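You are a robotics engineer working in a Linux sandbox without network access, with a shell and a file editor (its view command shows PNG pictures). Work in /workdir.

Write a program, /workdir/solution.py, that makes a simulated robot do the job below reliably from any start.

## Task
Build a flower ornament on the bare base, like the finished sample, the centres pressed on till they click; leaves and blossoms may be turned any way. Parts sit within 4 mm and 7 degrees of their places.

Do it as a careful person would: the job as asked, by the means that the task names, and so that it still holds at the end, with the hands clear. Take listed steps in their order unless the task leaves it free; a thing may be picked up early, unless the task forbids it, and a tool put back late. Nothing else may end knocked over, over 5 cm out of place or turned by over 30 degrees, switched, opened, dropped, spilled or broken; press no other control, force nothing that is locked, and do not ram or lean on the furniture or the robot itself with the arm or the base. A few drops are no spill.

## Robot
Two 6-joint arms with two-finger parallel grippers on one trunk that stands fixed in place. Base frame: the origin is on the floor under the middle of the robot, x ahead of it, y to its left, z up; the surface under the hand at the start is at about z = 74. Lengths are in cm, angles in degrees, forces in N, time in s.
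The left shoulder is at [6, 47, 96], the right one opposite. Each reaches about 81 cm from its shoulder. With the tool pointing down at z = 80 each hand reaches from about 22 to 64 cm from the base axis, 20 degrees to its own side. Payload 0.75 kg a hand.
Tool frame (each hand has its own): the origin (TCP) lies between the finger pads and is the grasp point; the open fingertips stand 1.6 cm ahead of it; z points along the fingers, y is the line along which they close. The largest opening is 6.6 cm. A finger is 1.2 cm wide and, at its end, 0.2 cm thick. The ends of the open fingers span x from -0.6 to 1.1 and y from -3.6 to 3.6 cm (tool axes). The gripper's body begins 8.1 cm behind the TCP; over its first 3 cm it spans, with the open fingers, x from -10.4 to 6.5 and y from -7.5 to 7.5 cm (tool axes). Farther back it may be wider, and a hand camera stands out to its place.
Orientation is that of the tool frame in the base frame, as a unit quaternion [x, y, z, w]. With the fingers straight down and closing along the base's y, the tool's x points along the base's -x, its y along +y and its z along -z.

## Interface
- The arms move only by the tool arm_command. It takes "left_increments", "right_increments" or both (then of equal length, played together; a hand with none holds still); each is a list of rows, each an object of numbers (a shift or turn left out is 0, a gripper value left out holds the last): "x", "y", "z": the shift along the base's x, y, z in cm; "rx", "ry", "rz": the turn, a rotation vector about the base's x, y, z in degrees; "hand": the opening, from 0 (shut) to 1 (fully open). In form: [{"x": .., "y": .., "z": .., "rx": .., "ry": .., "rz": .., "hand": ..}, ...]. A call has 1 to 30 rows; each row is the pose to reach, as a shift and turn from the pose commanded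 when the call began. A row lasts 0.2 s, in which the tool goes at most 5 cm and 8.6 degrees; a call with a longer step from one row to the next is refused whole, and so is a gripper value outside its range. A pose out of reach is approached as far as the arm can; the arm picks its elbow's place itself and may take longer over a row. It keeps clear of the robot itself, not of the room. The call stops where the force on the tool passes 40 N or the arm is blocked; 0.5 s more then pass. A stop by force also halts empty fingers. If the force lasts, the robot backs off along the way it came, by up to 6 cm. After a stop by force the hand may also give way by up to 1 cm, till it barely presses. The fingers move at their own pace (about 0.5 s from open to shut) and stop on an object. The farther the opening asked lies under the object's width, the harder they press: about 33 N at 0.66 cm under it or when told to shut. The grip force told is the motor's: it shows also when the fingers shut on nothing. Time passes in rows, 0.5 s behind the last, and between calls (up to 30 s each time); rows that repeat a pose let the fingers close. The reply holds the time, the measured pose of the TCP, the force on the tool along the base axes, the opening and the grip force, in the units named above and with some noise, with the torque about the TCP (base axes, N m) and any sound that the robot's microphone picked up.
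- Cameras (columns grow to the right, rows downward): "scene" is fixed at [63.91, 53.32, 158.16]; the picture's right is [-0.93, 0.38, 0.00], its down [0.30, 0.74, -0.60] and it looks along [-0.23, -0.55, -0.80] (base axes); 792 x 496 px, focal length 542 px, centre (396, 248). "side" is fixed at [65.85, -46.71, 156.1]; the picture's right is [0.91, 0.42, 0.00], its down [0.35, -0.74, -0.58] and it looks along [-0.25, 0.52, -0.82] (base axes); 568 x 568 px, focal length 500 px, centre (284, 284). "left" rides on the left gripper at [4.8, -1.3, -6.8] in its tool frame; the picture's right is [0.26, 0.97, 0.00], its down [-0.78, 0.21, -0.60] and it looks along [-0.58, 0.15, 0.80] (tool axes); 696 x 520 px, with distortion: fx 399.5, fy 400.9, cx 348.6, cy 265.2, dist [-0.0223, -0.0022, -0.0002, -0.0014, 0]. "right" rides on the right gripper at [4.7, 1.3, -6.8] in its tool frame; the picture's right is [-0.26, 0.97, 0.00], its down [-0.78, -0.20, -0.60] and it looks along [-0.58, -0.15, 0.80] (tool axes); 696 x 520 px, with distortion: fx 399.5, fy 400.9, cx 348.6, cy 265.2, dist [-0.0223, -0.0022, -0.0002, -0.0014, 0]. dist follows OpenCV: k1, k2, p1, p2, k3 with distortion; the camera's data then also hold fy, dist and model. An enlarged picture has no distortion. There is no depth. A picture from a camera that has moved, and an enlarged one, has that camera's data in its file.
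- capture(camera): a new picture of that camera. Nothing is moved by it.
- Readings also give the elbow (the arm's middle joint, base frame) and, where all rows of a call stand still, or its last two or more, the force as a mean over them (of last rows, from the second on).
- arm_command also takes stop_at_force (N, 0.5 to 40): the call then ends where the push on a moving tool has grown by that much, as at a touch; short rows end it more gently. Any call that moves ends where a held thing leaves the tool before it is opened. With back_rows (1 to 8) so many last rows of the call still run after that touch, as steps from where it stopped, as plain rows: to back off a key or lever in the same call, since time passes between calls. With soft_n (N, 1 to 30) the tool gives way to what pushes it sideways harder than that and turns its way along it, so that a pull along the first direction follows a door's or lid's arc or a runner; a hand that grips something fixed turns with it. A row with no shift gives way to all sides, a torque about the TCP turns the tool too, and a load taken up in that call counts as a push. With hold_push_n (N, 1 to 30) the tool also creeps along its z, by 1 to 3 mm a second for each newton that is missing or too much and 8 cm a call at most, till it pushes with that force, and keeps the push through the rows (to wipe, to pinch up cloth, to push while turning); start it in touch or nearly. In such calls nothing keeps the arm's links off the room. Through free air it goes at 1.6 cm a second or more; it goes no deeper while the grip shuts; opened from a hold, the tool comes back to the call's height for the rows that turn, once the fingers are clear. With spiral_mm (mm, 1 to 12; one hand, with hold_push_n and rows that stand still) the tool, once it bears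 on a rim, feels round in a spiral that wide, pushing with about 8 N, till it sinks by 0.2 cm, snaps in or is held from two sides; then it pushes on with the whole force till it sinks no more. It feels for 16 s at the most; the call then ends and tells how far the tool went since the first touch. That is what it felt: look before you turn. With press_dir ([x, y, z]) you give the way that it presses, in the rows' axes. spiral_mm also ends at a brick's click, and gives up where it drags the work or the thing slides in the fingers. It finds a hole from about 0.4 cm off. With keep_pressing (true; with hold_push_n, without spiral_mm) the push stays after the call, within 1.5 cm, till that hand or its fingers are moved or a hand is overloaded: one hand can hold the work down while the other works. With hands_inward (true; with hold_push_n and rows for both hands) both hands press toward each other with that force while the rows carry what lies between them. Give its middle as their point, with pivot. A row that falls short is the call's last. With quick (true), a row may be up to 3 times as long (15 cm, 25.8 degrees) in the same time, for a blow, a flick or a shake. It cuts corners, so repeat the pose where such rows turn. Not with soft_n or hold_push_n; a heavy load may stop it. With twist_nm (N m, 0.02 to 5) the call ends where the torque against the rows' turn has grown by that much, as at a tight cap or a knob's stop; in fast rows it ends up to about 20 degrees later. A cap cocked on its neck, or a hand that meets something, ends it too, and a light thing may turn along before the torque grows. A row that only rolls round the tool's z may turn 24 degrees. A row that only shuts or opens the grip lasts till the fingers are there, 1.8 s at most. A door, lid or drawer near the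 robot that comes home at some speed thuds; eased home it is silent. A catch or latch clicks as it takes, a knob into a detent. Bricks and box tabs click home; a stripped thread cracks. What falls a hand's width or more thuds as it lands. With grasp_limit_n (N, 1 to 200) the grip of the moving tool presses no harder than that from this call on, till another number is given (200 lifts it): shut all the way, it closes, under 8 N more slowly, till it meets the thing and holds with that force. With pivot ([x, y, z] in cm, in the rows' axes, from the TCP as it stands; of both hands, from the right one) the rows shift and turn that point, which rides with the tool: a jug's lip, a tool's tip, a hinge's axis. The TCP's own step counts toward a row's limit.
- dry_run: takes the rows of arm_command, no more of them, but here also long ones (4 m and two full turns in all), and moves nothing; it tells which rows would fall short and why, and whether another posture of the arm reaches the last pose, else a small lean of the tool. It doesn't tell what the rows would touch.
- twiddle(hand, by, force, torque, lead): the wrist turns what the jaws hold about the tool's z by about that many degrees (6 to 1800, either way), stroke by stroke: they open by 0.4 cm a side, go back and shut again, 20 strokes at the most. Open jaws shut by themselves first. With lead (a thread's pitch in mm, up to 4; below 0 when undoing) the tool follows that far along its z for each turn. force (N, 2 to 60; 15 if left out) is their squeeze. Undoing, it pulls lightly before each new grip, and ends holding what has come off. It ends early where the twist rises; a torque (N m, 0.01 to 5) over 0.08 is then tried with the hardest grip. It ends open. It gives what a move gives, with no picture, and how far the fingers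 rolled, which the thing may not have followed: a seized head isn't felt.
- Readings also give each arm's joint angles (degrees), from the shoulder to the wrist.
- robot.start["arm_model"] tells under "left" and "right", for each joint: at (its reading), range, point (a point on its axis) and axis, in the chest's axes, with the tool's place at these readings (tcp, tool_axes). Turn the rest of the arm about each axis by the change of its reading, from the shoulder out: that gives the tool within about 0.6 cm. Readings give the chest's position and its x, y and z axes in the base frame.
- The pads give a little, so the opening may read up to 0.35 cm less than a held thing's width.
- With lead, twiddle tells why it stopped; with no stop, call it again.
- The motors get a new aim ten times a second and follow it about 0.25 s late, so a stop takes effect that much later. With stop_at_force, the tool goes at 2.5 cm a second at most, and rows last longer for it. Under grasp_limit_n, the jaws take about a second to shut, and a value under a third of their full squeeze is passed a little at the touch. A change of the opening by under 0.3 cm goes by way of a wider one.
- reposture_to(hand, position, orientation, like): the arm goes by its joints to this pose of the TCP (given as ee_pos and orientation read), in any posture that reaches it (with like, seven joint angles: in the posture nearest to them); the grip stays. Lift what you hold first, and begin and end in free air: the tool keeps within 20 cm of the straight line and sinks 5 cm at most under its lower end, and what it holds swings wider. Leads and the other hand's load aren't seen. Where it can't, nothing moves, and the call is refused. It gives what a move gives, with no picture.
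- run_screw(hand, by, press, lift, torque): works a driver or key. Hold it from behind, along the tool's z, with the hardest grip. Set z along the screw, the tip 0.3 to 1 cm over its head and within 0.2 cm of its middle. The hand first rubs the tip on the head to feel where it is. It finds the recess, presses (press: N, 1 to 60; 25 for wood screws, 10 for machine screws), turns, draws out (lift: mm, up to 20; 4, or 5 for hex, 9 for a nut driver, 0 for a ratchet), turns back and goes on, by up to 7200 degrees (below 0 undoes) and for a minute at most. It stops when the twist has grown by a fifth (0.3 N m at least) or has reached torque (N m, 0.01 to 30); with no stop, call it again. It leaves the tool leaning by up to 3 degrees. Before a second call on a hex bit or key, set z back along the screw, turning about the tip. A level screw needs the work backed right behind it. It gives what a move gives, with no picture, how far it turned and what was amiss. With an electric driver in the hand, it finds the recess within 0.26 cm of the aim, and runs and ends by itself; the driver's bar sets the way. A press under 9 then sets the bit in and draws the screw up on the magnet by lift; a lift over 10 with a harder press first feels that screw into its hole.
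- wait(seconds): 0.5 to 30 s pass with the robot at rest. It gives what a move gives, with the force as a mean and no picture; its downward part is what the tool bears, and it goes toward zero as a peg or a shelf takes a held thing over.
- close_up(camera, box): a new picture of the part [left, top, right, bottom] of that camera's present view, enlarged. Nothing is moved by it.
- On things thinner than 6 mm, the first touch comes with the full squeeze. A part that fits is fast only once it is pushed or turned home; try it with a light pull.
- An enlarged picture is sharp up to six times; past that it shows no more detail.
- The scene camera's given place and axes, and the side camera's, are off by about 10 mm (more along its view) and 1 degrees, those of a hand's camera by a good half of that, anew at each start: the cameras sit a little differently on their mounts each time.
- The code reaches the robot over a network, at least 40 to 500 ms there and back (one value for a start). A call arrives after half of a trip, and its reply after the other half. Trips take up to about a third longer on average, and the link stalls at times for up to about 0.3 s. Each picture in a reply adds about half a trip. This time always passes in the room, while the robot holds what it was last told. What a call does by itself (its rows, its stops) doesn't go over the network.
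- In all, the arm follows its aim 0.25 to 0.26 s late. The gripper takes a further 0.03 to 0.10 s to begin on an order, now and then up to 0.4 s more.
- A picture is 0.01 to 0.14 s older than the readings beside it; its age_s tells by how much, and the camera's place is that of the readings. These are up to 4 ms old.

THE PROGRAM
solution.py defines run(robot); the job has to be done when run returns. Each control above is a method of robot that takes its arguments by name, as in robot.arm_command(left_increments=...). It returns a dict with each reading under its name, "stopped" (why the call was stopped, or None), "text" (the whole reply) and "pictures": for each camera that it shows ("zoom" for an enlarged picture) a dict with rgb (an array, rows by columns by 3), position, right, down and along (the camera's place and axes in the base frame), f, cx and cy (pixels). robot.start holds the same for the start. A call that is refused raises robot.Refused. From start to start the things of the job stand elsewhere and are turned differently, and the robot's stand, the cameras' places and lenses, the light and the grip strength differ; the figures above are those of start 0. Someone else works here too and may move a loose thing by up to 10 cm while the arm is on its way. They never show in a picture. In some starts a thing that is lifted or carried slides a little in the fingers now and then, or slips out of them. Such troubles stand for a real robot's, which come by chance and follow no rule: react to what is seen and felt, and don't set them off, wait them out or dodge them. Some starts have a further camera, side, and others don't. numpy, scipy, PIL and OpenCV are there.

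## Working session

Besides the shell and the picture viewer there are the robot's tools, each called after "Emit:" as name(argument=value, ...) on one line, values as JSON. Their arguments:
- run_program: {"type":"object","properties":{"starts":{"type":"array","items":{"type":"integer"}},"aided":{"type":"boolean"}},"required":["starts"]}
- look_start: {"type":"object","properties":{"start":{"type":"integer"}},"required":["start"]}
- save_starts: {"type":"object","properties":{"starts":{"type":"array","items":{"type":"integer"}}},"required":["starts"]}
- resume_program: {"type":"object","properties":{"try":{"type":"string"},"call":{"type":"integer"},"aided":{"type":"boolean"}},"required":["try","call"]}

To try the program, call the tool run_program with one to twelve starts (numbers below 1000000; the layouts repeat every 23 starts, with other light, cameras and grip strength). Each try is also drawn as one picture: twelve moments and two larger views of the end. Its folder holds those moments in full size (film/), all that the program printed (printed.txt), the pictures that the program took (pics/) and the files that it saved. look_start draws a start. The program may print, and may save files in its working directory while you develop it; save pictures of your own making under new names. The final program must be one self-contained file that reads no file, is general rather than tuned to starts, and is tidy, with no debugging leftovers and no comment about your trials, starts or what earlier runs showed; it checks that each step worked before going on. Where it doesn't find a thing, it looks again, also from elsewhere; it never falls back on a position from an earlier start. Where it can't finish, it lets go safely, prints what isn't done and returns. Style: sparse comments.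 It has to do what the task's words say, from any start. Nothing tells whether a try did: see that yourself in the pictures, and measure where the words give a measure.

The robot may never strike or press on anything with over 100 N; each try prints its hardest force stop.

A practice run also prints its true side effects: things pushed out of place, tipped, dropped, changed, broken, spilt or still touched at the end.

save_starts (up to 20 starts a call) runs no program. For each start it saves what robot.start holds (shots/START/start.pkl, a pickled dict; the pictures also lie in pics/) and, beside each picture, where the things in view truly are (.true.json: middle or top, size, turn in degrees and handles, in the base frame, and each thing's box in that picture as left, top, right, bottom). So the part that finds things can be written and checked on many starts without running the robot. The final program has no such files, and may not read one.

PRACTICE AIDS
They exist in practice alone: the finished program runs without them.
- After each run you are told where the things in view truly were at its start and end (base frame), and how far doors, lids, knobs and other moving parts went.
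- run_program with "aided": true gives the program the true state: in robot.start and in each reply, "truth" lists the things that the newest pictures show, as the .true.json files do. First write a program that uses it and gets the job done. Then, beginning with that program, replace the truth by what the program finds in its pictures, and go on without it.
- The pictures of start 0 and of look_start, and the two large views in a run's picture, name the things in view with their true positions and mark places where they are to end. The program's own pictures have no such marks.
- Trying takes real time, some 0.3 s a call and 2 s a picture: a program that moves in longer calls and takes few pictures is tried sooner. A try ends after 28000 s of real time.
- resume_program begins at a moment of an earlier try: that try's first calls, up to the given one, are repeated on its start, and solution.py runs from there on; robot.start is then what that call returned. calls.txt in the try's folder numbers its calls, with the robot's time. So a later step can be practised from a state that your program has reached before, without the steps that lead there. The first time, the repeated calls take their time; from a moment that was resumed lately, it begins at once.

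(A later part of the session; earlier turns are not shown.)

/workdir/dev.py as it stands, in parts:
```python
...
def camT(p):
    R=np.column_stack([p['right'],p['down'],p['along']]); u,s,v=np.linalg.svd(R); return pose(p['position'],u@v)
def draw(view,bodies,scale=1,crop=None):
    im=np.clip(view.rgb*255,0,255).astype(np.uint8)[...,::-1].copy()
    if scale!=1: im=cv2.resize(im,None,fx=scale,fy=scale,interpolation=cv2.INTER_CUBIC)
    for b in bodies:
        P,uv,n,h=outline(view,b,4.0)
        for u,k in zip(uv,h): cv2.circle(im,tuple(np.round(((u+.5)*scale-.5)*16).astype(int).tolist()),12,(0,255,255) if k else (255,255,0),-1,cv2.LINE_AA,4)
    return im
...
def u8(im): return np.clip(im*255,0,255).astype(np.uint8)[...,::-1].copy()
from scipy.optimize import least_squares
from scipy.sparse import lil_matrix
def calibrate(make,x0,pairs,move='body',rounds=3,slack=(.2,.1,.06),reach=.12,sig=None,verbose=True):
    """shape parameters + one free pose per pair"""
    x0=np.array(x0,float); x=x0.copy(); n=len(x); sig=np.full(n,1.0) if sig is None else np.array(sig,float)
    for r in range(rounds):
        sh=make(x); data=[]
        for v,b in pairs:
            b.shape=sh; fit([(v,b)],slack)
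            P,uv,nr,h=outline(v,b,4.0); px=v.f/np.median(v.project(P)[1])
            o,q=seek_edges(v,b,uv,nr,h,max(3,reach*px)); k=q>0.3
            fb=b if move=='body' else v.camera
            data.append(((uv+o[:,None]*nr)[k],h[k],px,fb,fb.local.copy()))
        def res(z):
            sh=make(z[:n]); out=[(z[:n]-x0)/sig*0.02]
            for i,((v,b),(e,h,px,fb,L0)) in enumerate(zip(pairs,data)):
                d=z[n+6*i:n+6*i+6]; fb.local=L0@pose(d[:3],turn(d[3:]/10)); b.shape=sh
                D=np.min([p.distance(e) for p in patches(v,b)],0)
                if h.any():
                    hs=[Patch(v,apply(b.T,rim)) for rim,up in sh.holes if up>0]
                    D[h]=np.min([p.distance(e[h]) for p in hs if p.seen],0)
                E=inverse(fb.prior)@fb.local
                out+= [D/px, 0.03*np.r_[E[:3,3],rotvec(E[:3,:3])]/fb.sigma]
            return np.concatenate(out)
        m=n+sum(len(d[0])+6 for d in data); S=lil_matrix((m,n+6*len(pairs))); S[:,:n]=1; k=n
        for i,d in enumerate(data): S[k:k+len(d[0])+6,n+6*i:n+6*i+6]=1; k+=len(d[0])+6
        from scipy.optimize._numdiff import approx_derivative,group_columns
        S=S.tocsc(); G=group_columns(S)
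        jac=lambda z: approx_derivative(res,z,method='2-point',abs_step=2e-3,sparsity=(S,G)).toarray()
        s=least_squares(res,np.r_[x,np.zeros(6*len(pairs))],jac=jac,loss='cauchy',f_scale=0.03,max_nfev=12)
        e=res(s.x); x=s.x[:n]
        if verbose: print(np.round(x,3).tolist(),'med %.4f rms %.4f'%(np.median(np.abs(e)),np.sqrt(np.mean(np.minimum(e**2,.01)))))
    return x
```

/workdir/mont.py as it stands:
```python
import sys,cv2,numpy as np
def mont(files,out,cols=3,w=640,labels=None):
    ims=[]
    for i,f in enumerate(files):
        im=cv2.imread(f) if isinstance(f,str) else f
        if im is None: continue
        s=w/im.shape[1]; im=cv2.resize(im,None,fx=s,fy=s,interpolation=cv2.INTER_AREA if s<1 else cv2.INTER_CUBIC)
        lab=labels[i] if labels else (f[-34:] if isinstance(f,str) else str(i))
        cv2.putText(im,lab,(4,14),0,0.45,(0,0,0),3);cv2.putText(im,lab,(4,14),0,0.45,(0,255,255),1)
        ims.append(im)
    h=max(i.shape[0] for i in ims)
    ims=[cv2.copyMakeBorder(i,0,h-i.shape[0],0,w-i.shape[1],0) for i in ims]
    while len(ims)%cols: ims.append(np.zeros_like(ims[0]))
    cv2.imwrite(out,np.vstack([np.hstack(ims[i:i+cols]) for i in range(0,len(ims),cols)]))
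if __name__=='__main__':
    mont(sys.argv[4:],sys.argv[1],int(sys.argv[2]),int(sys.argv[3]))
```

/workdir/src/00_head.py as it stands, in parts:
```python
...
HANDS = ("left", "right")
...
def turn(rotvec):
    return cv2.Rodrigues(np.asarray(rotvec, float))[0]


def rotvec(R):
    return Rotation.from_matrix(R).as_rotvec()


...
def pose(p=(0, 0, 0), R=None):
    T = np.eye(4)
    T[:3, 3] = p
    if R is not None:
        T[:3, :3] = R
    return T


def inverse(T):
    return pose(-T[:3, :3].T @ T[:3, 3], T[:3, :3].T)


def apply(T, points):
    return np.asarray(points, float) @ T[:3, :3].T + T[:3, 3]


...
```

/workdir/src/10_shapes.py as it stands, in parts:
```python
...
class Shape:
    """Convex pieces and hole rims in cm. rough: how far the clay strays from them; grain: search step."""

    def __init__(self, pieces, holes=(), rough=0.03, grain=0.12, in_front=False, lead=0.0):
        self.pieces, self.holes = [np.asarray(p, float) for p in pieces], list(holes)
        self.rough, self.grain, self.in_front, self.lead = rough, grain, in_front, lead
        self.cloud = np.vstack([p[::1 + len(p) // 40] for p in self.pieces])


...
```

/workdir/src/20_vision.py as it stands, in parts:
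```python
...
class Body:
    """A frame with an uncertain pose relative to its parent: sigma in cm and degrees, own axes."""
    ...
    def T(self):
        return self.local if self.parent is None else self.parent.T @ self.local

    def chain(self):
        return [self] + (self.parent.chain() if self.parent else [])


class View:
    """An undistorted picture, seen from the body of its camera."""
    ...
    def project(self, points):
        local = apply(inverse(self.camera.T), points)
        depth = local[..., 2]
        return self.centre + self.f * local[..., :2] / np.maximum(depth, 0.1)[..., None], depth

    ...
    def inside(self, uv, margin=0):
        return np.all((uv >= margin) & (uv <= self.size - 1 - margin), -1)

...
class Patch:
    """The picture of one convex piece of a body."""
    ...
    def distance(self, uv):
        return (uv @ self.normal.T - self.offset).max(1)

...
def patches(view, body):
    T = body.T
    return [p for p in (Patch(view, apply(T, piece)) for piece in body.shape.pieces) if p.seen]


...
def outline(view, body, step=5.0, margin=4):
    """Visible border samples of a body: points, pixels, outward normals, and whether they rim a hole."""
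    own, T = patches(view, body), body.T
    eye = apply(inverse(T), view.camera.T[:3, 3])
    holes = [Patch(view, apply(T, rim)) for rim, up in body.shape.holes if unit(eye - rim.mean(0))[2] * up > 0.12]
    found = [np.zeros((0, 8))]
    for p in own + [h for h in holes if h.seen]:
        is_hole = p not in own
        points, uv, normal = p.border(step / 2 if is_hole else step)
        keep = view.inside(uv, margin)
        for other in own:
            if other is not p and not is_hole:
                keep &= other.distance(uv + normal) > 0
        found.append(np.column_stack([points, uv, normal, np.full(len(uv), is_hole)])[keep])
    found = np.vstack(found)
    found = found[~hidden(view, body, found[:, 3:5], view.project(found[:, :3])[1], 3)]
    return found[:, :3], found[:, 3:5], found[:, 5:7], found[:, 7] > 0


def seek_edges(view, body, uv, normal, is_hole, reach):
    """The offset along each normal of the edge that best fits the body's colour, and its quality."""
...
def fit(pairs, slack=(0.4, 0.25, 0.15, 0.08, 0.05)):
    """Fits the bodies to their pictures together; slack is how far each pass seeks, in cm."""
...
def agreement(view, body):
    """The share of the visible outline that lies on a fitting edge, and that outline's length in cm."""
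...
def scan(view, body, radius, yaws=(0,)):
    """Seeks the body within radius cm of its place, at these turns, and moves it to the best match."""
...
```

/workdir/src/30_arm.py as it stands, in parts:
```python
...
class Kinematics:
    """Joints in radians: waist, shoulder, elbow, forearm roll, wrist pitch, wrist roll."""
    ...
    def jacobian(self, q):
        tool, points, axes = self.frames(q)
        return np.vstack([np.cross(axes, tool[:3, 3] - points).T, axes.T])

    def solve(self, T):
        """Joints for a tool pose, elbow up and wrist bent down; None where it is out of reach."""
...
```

View /workdir/v/a.png

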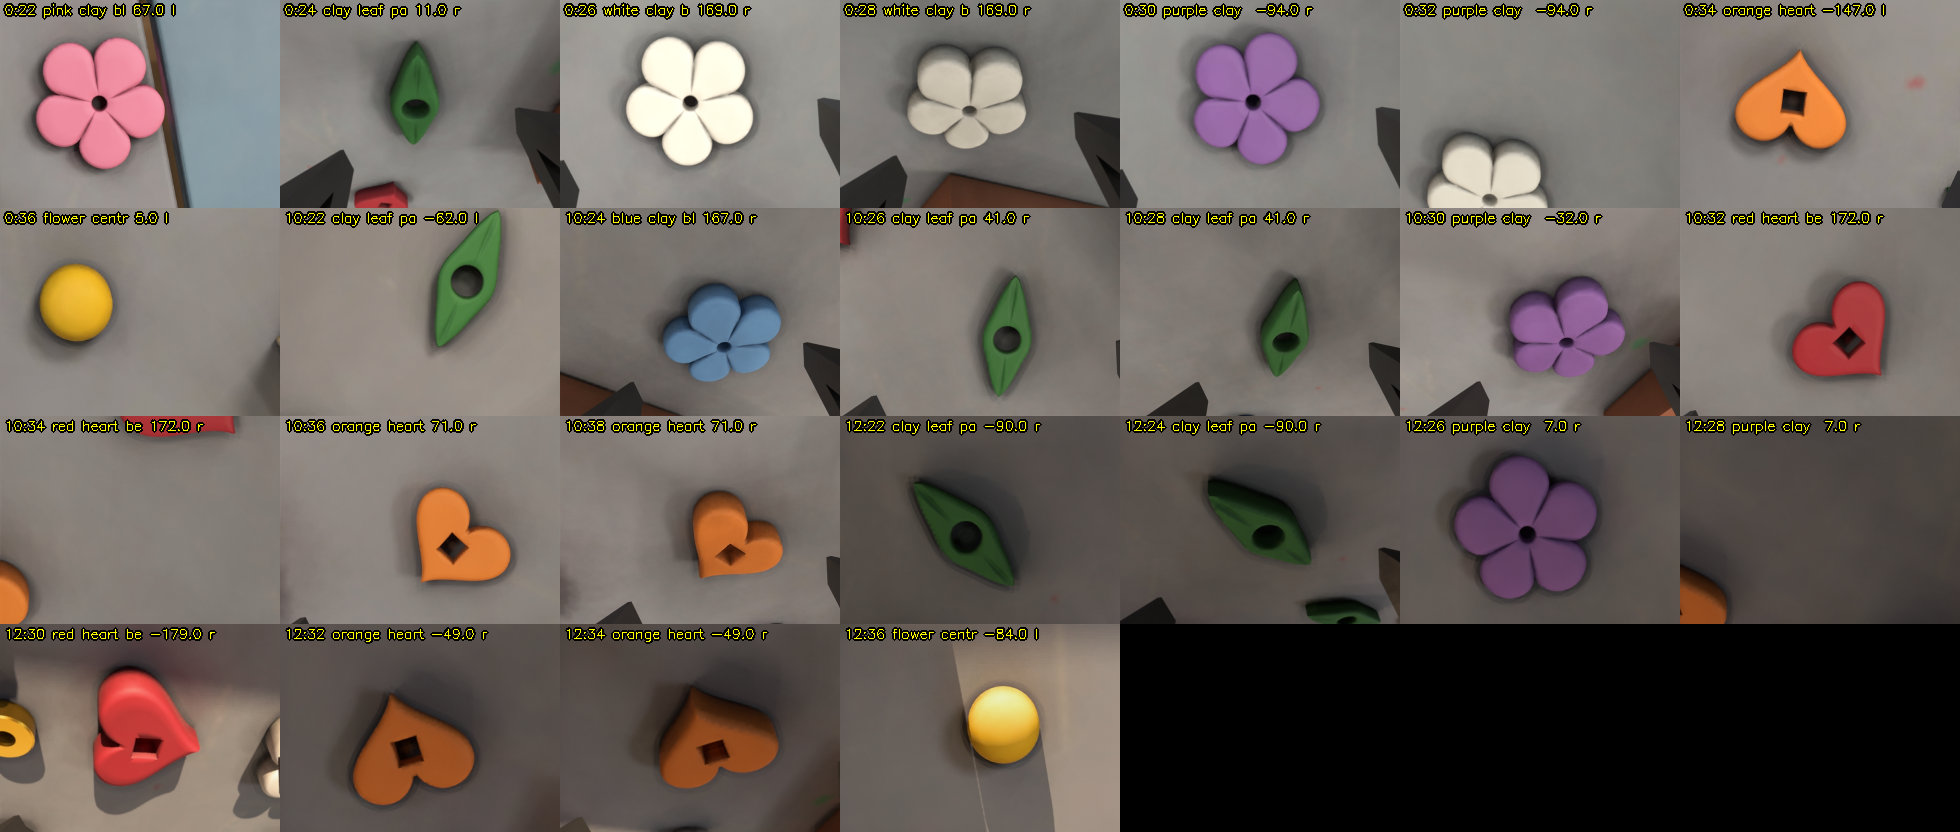

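```bash
cd /workdir; python3 - <<'E'
import re
s=open('dev.py').read()
s=s[:s.index('from scipy.optimize import least_squares')]
s+='''from scipy.optimize import least_squares
from scipy.sparse import lil_matrix
from scipy.optimize._numdiff import approx_derivative,group_columns
rd=lambda r,h: pose(r[h+'_ee_pos'],Rotation.from_quat(r[h+'_orientation']).as_matrix())
def calibrate(setshape,x0,pairs,rounds=3,slack=(.2,.1,.06),reach=.12,sig=None,nfev=8):
    """setshape(x) sets the bodies' shapes; all bodies with a sigma are free"""
    x0=np.array(x0,float); x=x0.copy(); n=len(x); sig=np.full(n,1.0) if sig is None else np.array(sig,float)
    free=list({id(b):b for v,o in pairs for b in o.chain()+v.camera.chain() if b.sigma is not None}.values()); idx={id(b):n+6*i for i,b in enumerate(free)}
    for r in range(rounds):
        setshape(x); fit(pairs,slack); data=[]
        for v,b in pairs:
            P,uv,nr,h=outline(v,b,5.0)
            if len(P)<3: data.append((np.zeros((0,2)),np.zeros(0,bool),1)); continue
            px=v.f/np.median(v.project(P)[1]); o,q=seek_edges(v,b,uv,nr,h,max(3,reach*px)); k=q>0.3
            data.append(((uv+o[:,None]*nr)[k],h[k],px))
        L0=[b.local.copy() for b in free]
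        def res(z):
            setshape(z[:n]); out=[(z[:n]-x0)/sig*0.03]
            for b,L in zip(free,L0):
                d=z[idx[id(b)]:][:6]; b.local=L@pose(d[:3],turn(d[3:]/10)); E=inverse(b.prior)@b.local
                out.append(0.03*np.r_[E[:3,3],rotvec(E[:3,:3])]/b.sigma)
            for (v,b),(e,h,px) in zip(pairs,data):
                if not len(e): continue
                D=np.min([p.distance(e) for p in patches(v,b)],0)
                if h.any():
                    hs=[Patch(v,apply(b.T,rim)) for rim,up in b.shape.holes]
                    D[h]=np.min([p.distance(e[h]) for p in hs if p.seen],0)
                out.append(D/px)
            return np.concatenate(out)
        m=n+6*len(free)+sum(len(d[0]) for d in data); S=lil_matrix((m,n+6*len(free))); S[:,:n]=1; k=n
        for b in free: S[k:k+6,idx[id(b)]:idx[id(b)]+6]=1; k+=6
        k0=k
        for (v,o),d in zip(pairs,data):
            for b in o.chain()+v.camera.chain():
                if b.sigma is not None: S[k:k+len(d[0]),idx[id(b)]:idx[id(b)]+6]=1
            k+=len(d[0])
        S=S.tocsc(); G=group_columns(S); z=np.r_[x,np.zeros(6*len(free))]
        for it in range(nfev):
            e=res(z); J=approx_derivative(res,z,method='2-point',abs_step=2e-3,f0=e,sparsity=(S,G)); w=np.ones(m); w[k0:]=1/(1+(e[k0:]/0.04)**2)
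            Jw=J.multiply(w[:,None]).tocsc(); z=z-np.linalg.solve((J.T@Jw).toarray()+0.002*np.eye(len(z)),Jw.T@e)
        e=res(z)[k0:]; x=z[:n]
        print(np.round(x,3).tolist(),'med %.4f rms %.4f'%(np.median(np.abs(e)),np.sqrt(np.mean(np.minimum(e**2,.01)))),flush=True)
    return x
'''
open('dev.py','w').write(s)
s=open('src/10_shapes.py').read()
s=s.replace('''in_front=False, lead=0.0):''','''in_front=False, lead=0.0, exact_from=-np.inf):''').replace("self.rough, self.grain, self.in_front, self.lead = rough, grain, in_front, lead","self.rough, self.grain, self.in_front, self.lead, self.exact_from = rough, grain, in_front, lead, exact_from")
open('src/10_shapes.py','w').write(s)
s=open('src/20_vision.py').read()
s=s.replace("        keep = view.inside(uv, margin)\n","        keep = view.inside(uv, margin) & ((points - T[:3, 3]) @ T[:3, 2] > body.shape.exact_from)\n")
open('src/20_vision.py','w').write(s)
E
cat > t11.py <<'E'
from dev import *
def gripper(opening,x):
    xa,xb,ya,yb,ta,tb,t0,y0,xa2,xb2=x
    tip=[(0.92,y0,1.66),(-0.08,y0,1.66),(0.92,y0+t0,1.66),(-0.08,y0+t0,1.66),(xa,ya,-3),(xb,yb,-3),(xa2,ta,-3),(xb2,tb,-3)]
    return Shape([np.array(tip)*[1,s,1]+[0,s*opening/2,0] for s in (1,-1)],rough=0.015,exact_from=-1.8)
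x0=[2.15,-0.77,0.05,0.05,1.2,1.2,0.2,0,2.15,-0.77]
pairs=[];ops=[];cams=[]
for s in (0,10,12):
  log,pics=pickle.load(open(f'runs/007_start{s}/log.pkl','rb')); S=pics[0][1]
  for h in HANDS:
    M=inverse(rd(S,h))@camT(S['pictures'][h]); cam=Body(M,[.6,.6,.6,.7,.7,.7]); cams.append((s,h,cam)); mine=[]
    for p in [p for p in pics[1:] if p[0]=='pose' and p[1]==h]:
        v=View(p[2],cam,np.ones(3)); v=View(p[2],cam,0.5/np.median(v.rgb)*np.ones(3)); o=p[3][h+'_opening']; b=Body(np.eye(4),shape=gripper(o,x0),colour='black'); mine.append((v,b)); ops.append(o)
    scan(mine[0][0],mine[0][1],1.5); fit(mine,(1,.7,.5,.3,.2,.1)); pairs+=mine
    print(s,h,(inverse(cam.prior)@cam.local)[:3,3],np.array([agreement(*m)[0] for m in mine]))
def setshape(x):
    for (v,b),o in zip(pairs,ops): b.shape=gripper(o,x)
x=calibrate(setshape,x0,pairs,4,reach=.2,nfev=4)
for s,h,c in cams: E=inverse(c.prior)@c.local; print(s,h,E[:3,3],np.degrees(rotvec(E[:3,:3])))
print(np.array([agreement(*m)[0] for m in pairs]))
mont([draw(pairs[i][0],[pairs[i][1]]) for i in (0,14,22,32,44,50)],'v/a.png',3,640)
E
time python3 t11.py
```

```text
0 left [ 0.63  0.31 -0.99] [0.9  0.87 0.61 0.9  0.39 0.91 0.94 0.66 0.91 0.3 ]
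0 right [-0.34  0.08 -1.09] [0.89 0.92 0.69 0.85 0.35 0.9  0.83 0.6  0.9  0.26]
10 left [0.68 0.2  1.59] [0.73 1.   0.73 0.79 0.   0.79 1.   0.73 0.77 0.09]
10 right [-0.76 -0.13 -1.62] [0.92 0.94 0.57 0.9  0.49 0.89 0.9  0.63 0.91 0.5 ]
12 left [ 0.54 -0.07  0.29] [0.38 0.29 0.   0.26 0.16 0.2  0.68 0.03 0.18 0.07]
12 right [-0.23 -0.56  2.27] [0.24 0.07 0.18 0.29 0.   0.39 0.11 0.05 0.22 0.  ]
[1.571, -1.605, 0.17, 0.427, 2.145, 1.2, 0.156, 0.009, 1.916, -0.77] med 0.0049 rms 0.0224
[1.244, -1.742, 0.463, 0.464, 2.216, 1.2, 0.149, 0.006, 1.844, -0.77] med 0.0051 rms 0.0254
[0.876, -1.749, 0.44, 0.472, 2.218, 1.2, 0.148, 0.008, 1.853, -0.77] med 0.0053 rms 0.0273
[0.748, -1.788, 0.448, 0.476, 2.223, 1.2, 0.145, 0.007, 1.823, -0.77] med 0.0053 rms 0.0274
0 left [ 0.63  0.19 -1.  ] [ 0.5  -0.35  0.68]
0 right [-0.16 -0.12 -1.08] [-0.38  0.17 -0.15]
10 left [0.59 0.32 1.64] [ 0.5   0.08 -0.14]
10 right [-0.68 -0.47 -1.64] [ 0.76 -0.13 -0.37]
12 left [ 0.24 -0.2   0.4 ] [-0.08  0.71  0.98]
12 right [-0.04 -1.16  2.66] [ 0.26  2.19 -1.99]
[1.   0.99 0.98 1.   0.7  0.99 1.   0.83 0.99 0.62 0.99 0.97 0.84 0.98 0.67 1.   0.97 0.72 1.   0.53 0.97 1.   0.99 1.   0.03 0.99 0.98 0.98 0.99 0.22 1.   0.99 0.92
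 0.99 0.88 0.99 0.98 0.97 0.99 0.96 0.4  0.27 0.04 0.28 0.17 0.19 0.41 0.08 0.2  0.18 0.26 0.08 0.33 0.28 0.   0.28 0.15 0.07 0.22 0.  ]
real	0m32.343s
user	0m24.087s
sys	0m8.394s
```

View /workdir/v/a.png

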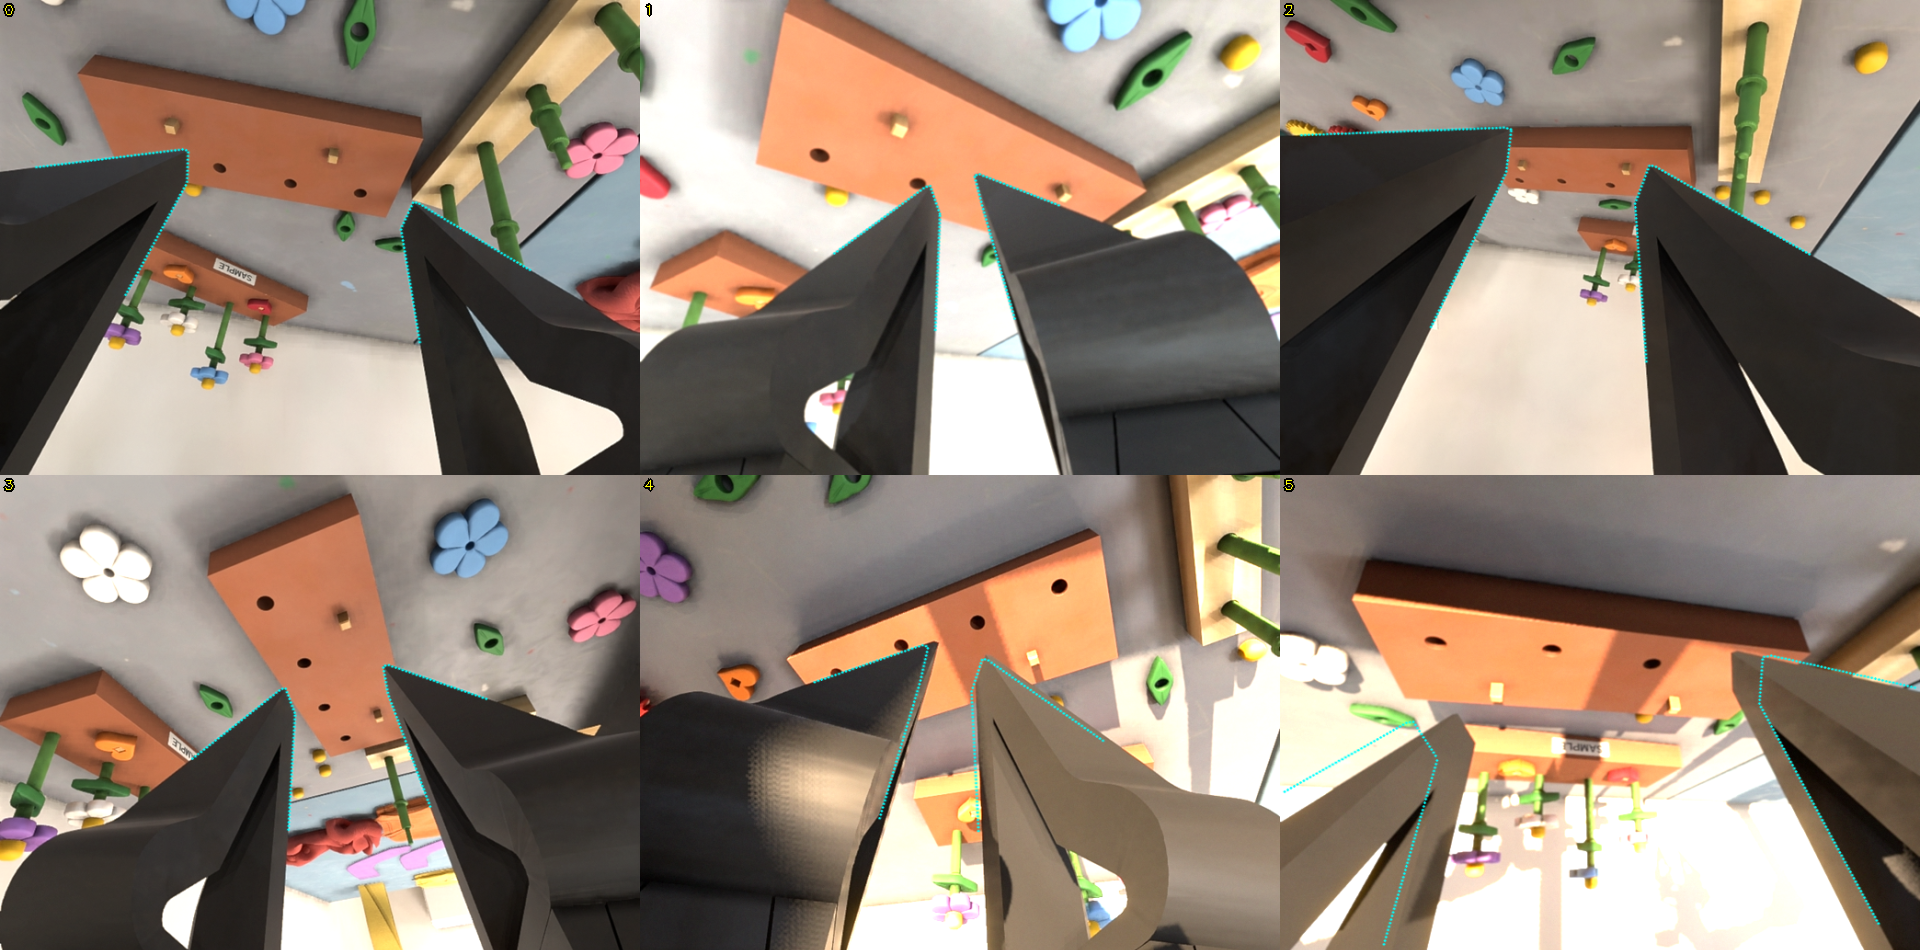

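```bash
cd /workdir; python3 - <<'E'
import json,glob
T={}
for f in glob.glob('shots/0/pics/*.true.json'):
    for t in json.load(open(f))['things']: T[(t['name'],tuple(t['centre']))]=t
for t in T.values(): print({k:v for k,v in t.items() if k!='box'})
E
cat > t10.py <<'E'
from dev import *
l=pickle.load(open('runs/005_start0/log.pkl','rb'))
def im(i): return list(l[i][1]['pictures'].values())[0]['rgb'][...,::-1].copy()
mont([im(i) for i in (3,11,15,19,21,27)],'v/a.png',3,640)
print(l[0][1].keys(), l[1][1].keys())
E
python3 t10.py
```

```text
{'name': 'bare clay base', 'centre': [51.3, -0.5, 76.2], 'size': [28.0, 10.6, 4.4], 'yaw': -90.0, 'tilt': 0, 'foot_top_z': [74.0, 78.3]}
{'name': 'short stem', 'centre': [35.4, 20.7, 80.7], 'size': [1.8, 1.8, 11.6], 'yaw': -100.0, 'tilt': 0, 'foot_top_z': [74.9, 86.5]}
{'name': 'clay leaf pair', 'centre': [64.7, 17.5, 74.5], 'size': [5.8, 2.3, 1.0], 'yaw': 99.0, 'tilt': 0, 'foot_top_z': [74.0, 75.0]}
{'name': 'pink clay blossom', 'centre': [46.0, 29.6, 74.5], 'size': [5.5, 5.6, 1.1], 'yaw': 67.0, 'tilt': 0, 'foot_top_z': [74.0, 75.1]}
{'name': 'tallest stem', 'centre': [46.0, 18.9, 82.7], 'size': [1.8, 1.8, 15.6], 'yaw': -100.0, 'tilt': 0, 'foot_top_z': [74.9, 90.5]}
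{'name': 'clay leaf pair', 'centre': [39.9, 6.6, 74.5], 'size': [5.8, 2.3, 1.0], 'yaw': 2.0, 'tilt': 0, 'foot_top_z': [74.0, 75.0]}
{'name': 'blue clay blossom', 'centre': [38.6, -0.5, 74.5], 'size': [5.5, 5.6, 1.1], 'yaw': -58.0, 'tilt': 0, 'foot_top_z': [74.0, 75.1]}
{'name': 'shortest stem', 'centre': [40.7, 19.8, 79.7], 'size': [1.8, 1.8, 9.6], 'yaw': -100.0, 'tilt': 0, 'foot_top_z': [74.9, 84.5]}
{'name': 'clay leaf pair', 'centre': [54.1, -22.3, 74.5], 'size': [5.8, 2.3, 1.0], 'yaw': 11.0, 'tilt': 0, 'foot_top_z': [74.0, 75.0]}
{'name': 'white clay blossom', 'centre': [39.4, -16.5, 74.5], 'size': [5.5, 5.6, 1.1], 'yaw': 169.0, 'tilt': 0, 'foot_top_z': [74.0, 75.1]}
{'name': 'tall stem', 'centre': [51.3, 17.9, 81.7], 'size': [1.8, 1.8, 13.6], 'yaw': -100.0, 'tilt': 0, 'foot_top_z': [74.9, 88.5]}
{'name': 'clay leaf pair', 'centre': [62.6, 10.1, 74.5], 'size': [5.8, 2.3, 1.0], 'yaw': 6.0, 'tilt': 0, 'foot_top_z': [74.0, 75.0]}
{'name': 'purple clay blossom', 'centre': [28.2, -21.2, 74.5], 'size': [5.5, 5.6, 1.1], 'yaw': -94.0, 'tilt': 0, 'foot_top_z': [74.0, 75.1]}
{'name': 'red heart bead', 'centre': [64.3, -22.2, 74.6], 'size': [4.4, 3.6, 1.2], 'yaw': -102.0, 'tilt': 0, 'foot_top_z': [74.0, 75.2]}
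{'name': 'orange heart bead', 'centre': [29.3, 4.9, 74.6], 'size': [4.4, 3.6, 1.2], 'yaw': -147.0, 'tilt': 0, 'foot_top_z': [74.0, 75.2]}
{'name': 'flower centre', 'centre': [27.9, 15.7, 74.7], 'size': [1.9, 1.9, 1.4], 'yaw': 5.0, 'tilt': 0, 'foot_top_z': [74.0, 75.4]}
dict_keys(['stopped', 'text', 'taken', 'truth', 'pictures', 'state']) dict_keys(['stopped', 'text', '1.90 times; it has an f, cx and cy of its own', 'truth', 'pictures'])
```

View /workdir/v/a.png

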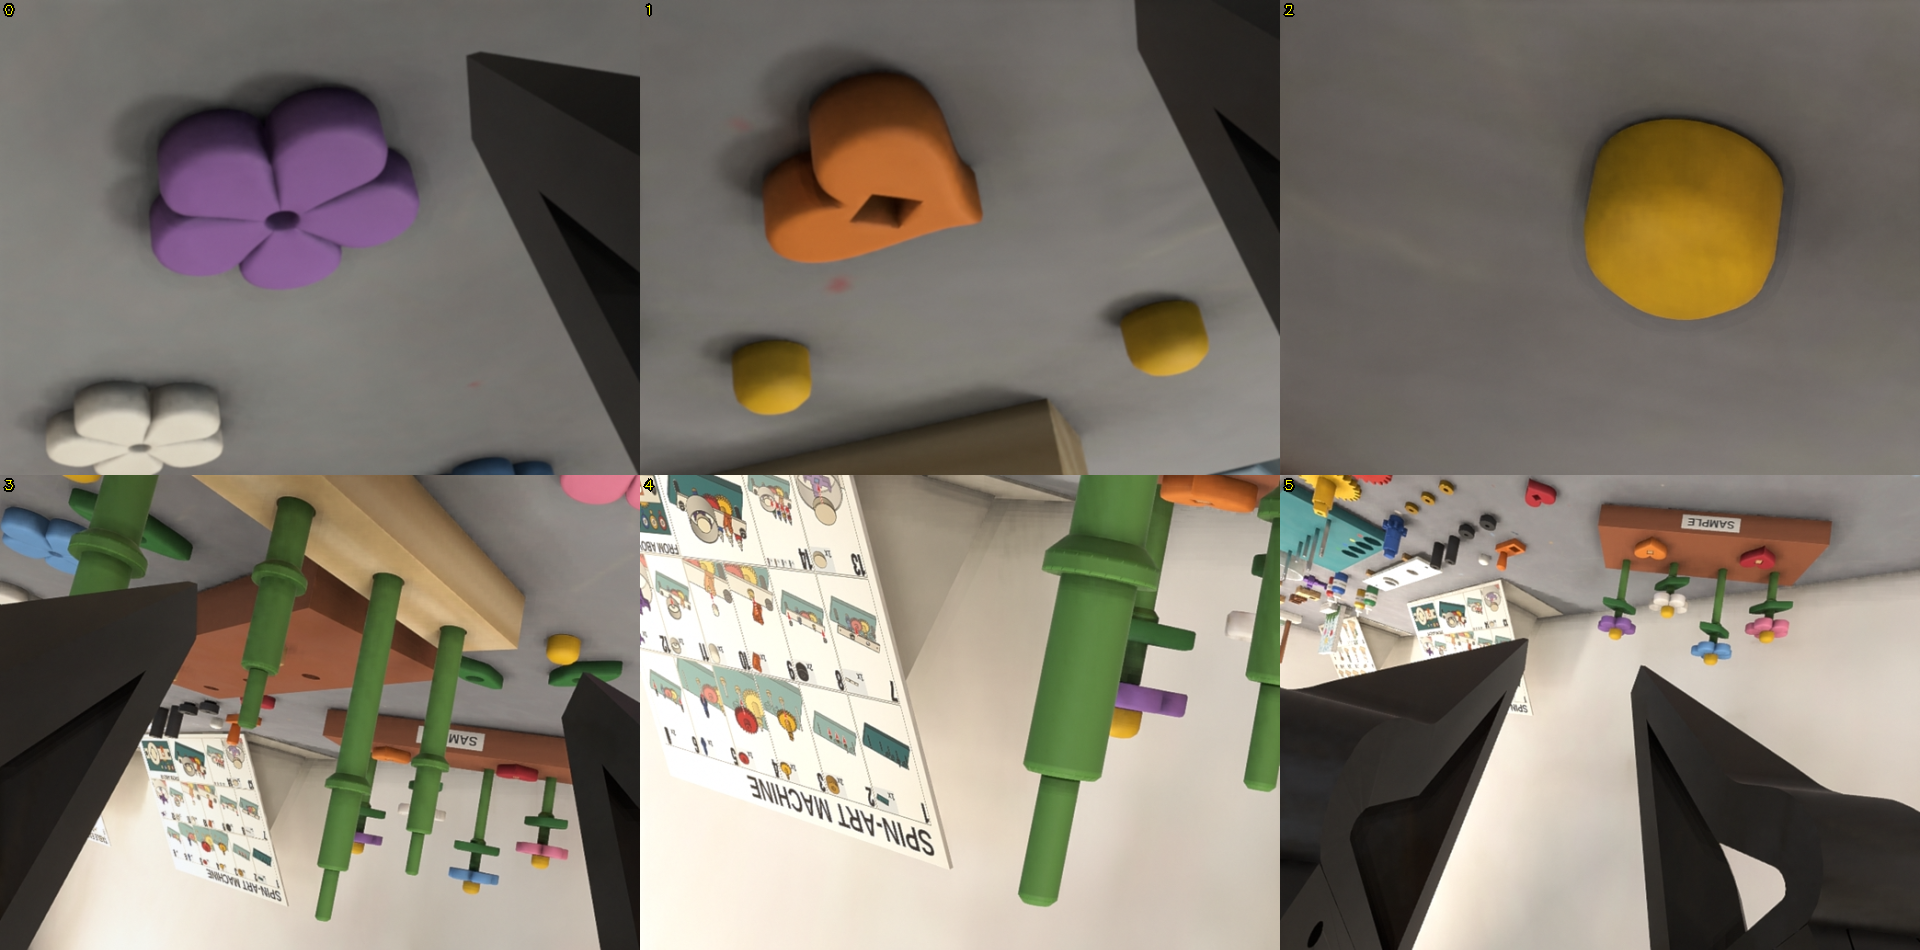

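```bash
cd /workdir; cat > t12.py <<'E'
from dev import *
for s in (0,10,12):
  log,pics=pickle.load(open(f'runs/007_start{s}/log.pkl','rb'))
  S=pics[0][1]
  for h in HANDS:
    K=Kinematics(S['arm_model'][h],np.array(S['chest position']))
    L=[e for e in log if e['h']==h]; X=[];Y=[]
    def te(e):
        r=e['r']; q=K.solve(rd(r,h)); F=np.r_[np.array(r[h+'_contact_force'])/100,r[h+'_torque']]
        return np.degrees(e['qs'][-1]-q),K.jacobian(q).T@F
    for a,e in zip(L,L[1:]):
        if e['tag'] in('big','one','back'):
            (e0,t0),(e1,t1)=te(a),te(e); X.append(e1-e0); Y.append(t1-t0)
    X=np.array(X);Y=np.array(Y)
    k=(X*Y).sum(0)/(X*X).sum(0); print(s,h,'Nm/deg',k,'corr',np.array([np.corrcoef(X[:,j],Y[:,j])[0,1] for j in range(6)]),'sdX',X.std(0))
E
python3 t12.py
```

```text
0 left Nm/deg [-0.33  0.03 -1.46 -0.08 -0.68 -0.06] corr [-0.21  0.06 -0.78 -0.21 -0.32 -0.54] sdX [0.32 0.91 0.63 0.33 0.4  0.45]
0 right Nm/deg [-0.13 -0.51 -1.31 -0.06 -0.5  -0.02] corr [-0.16 -0.59 -0.7  -0.21 -0.24 -0.24] sdX [0.36 0.76 0.56 0.43 0.3  0.44]
10 left Nm/deg [ 0.18 -0.18 -1.46 -0.05 -0.1  -0.04] corr [ 0.17 -0.25 -0.75 -0.13 -0.05 -0.38] sdX [0.38 0.77 0.55 0.3  0.33 0.41]
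10 right Nm/deg [-0.16 -0.53 -1.37 -0.11 -0.3  -0.06] corr [-0.13 -0.53 -0.75 -0.31 -0.19 -0.47] sdX [0.36 0.74 0.54 0.33 0.37 0.41]
12 left Nm/deg [-0.35 -0.45 -1.24 -0.06 -0.34 -0.02] corr [-0.3  -0.53 -0.73 -0.2  -0.2  -0.18] sdX [0.34 0.84 0.57 0.38 0.37 0.44]
12 right Nm/deg [-0.45 -0.45 -0.86  0.05  0.05 -0.06] corr [-0.36 -0.51 -0.63  0.13  0.05 -0.53] sdX [0.32 0.74 0.62 0.3  0.43 0.41]
```

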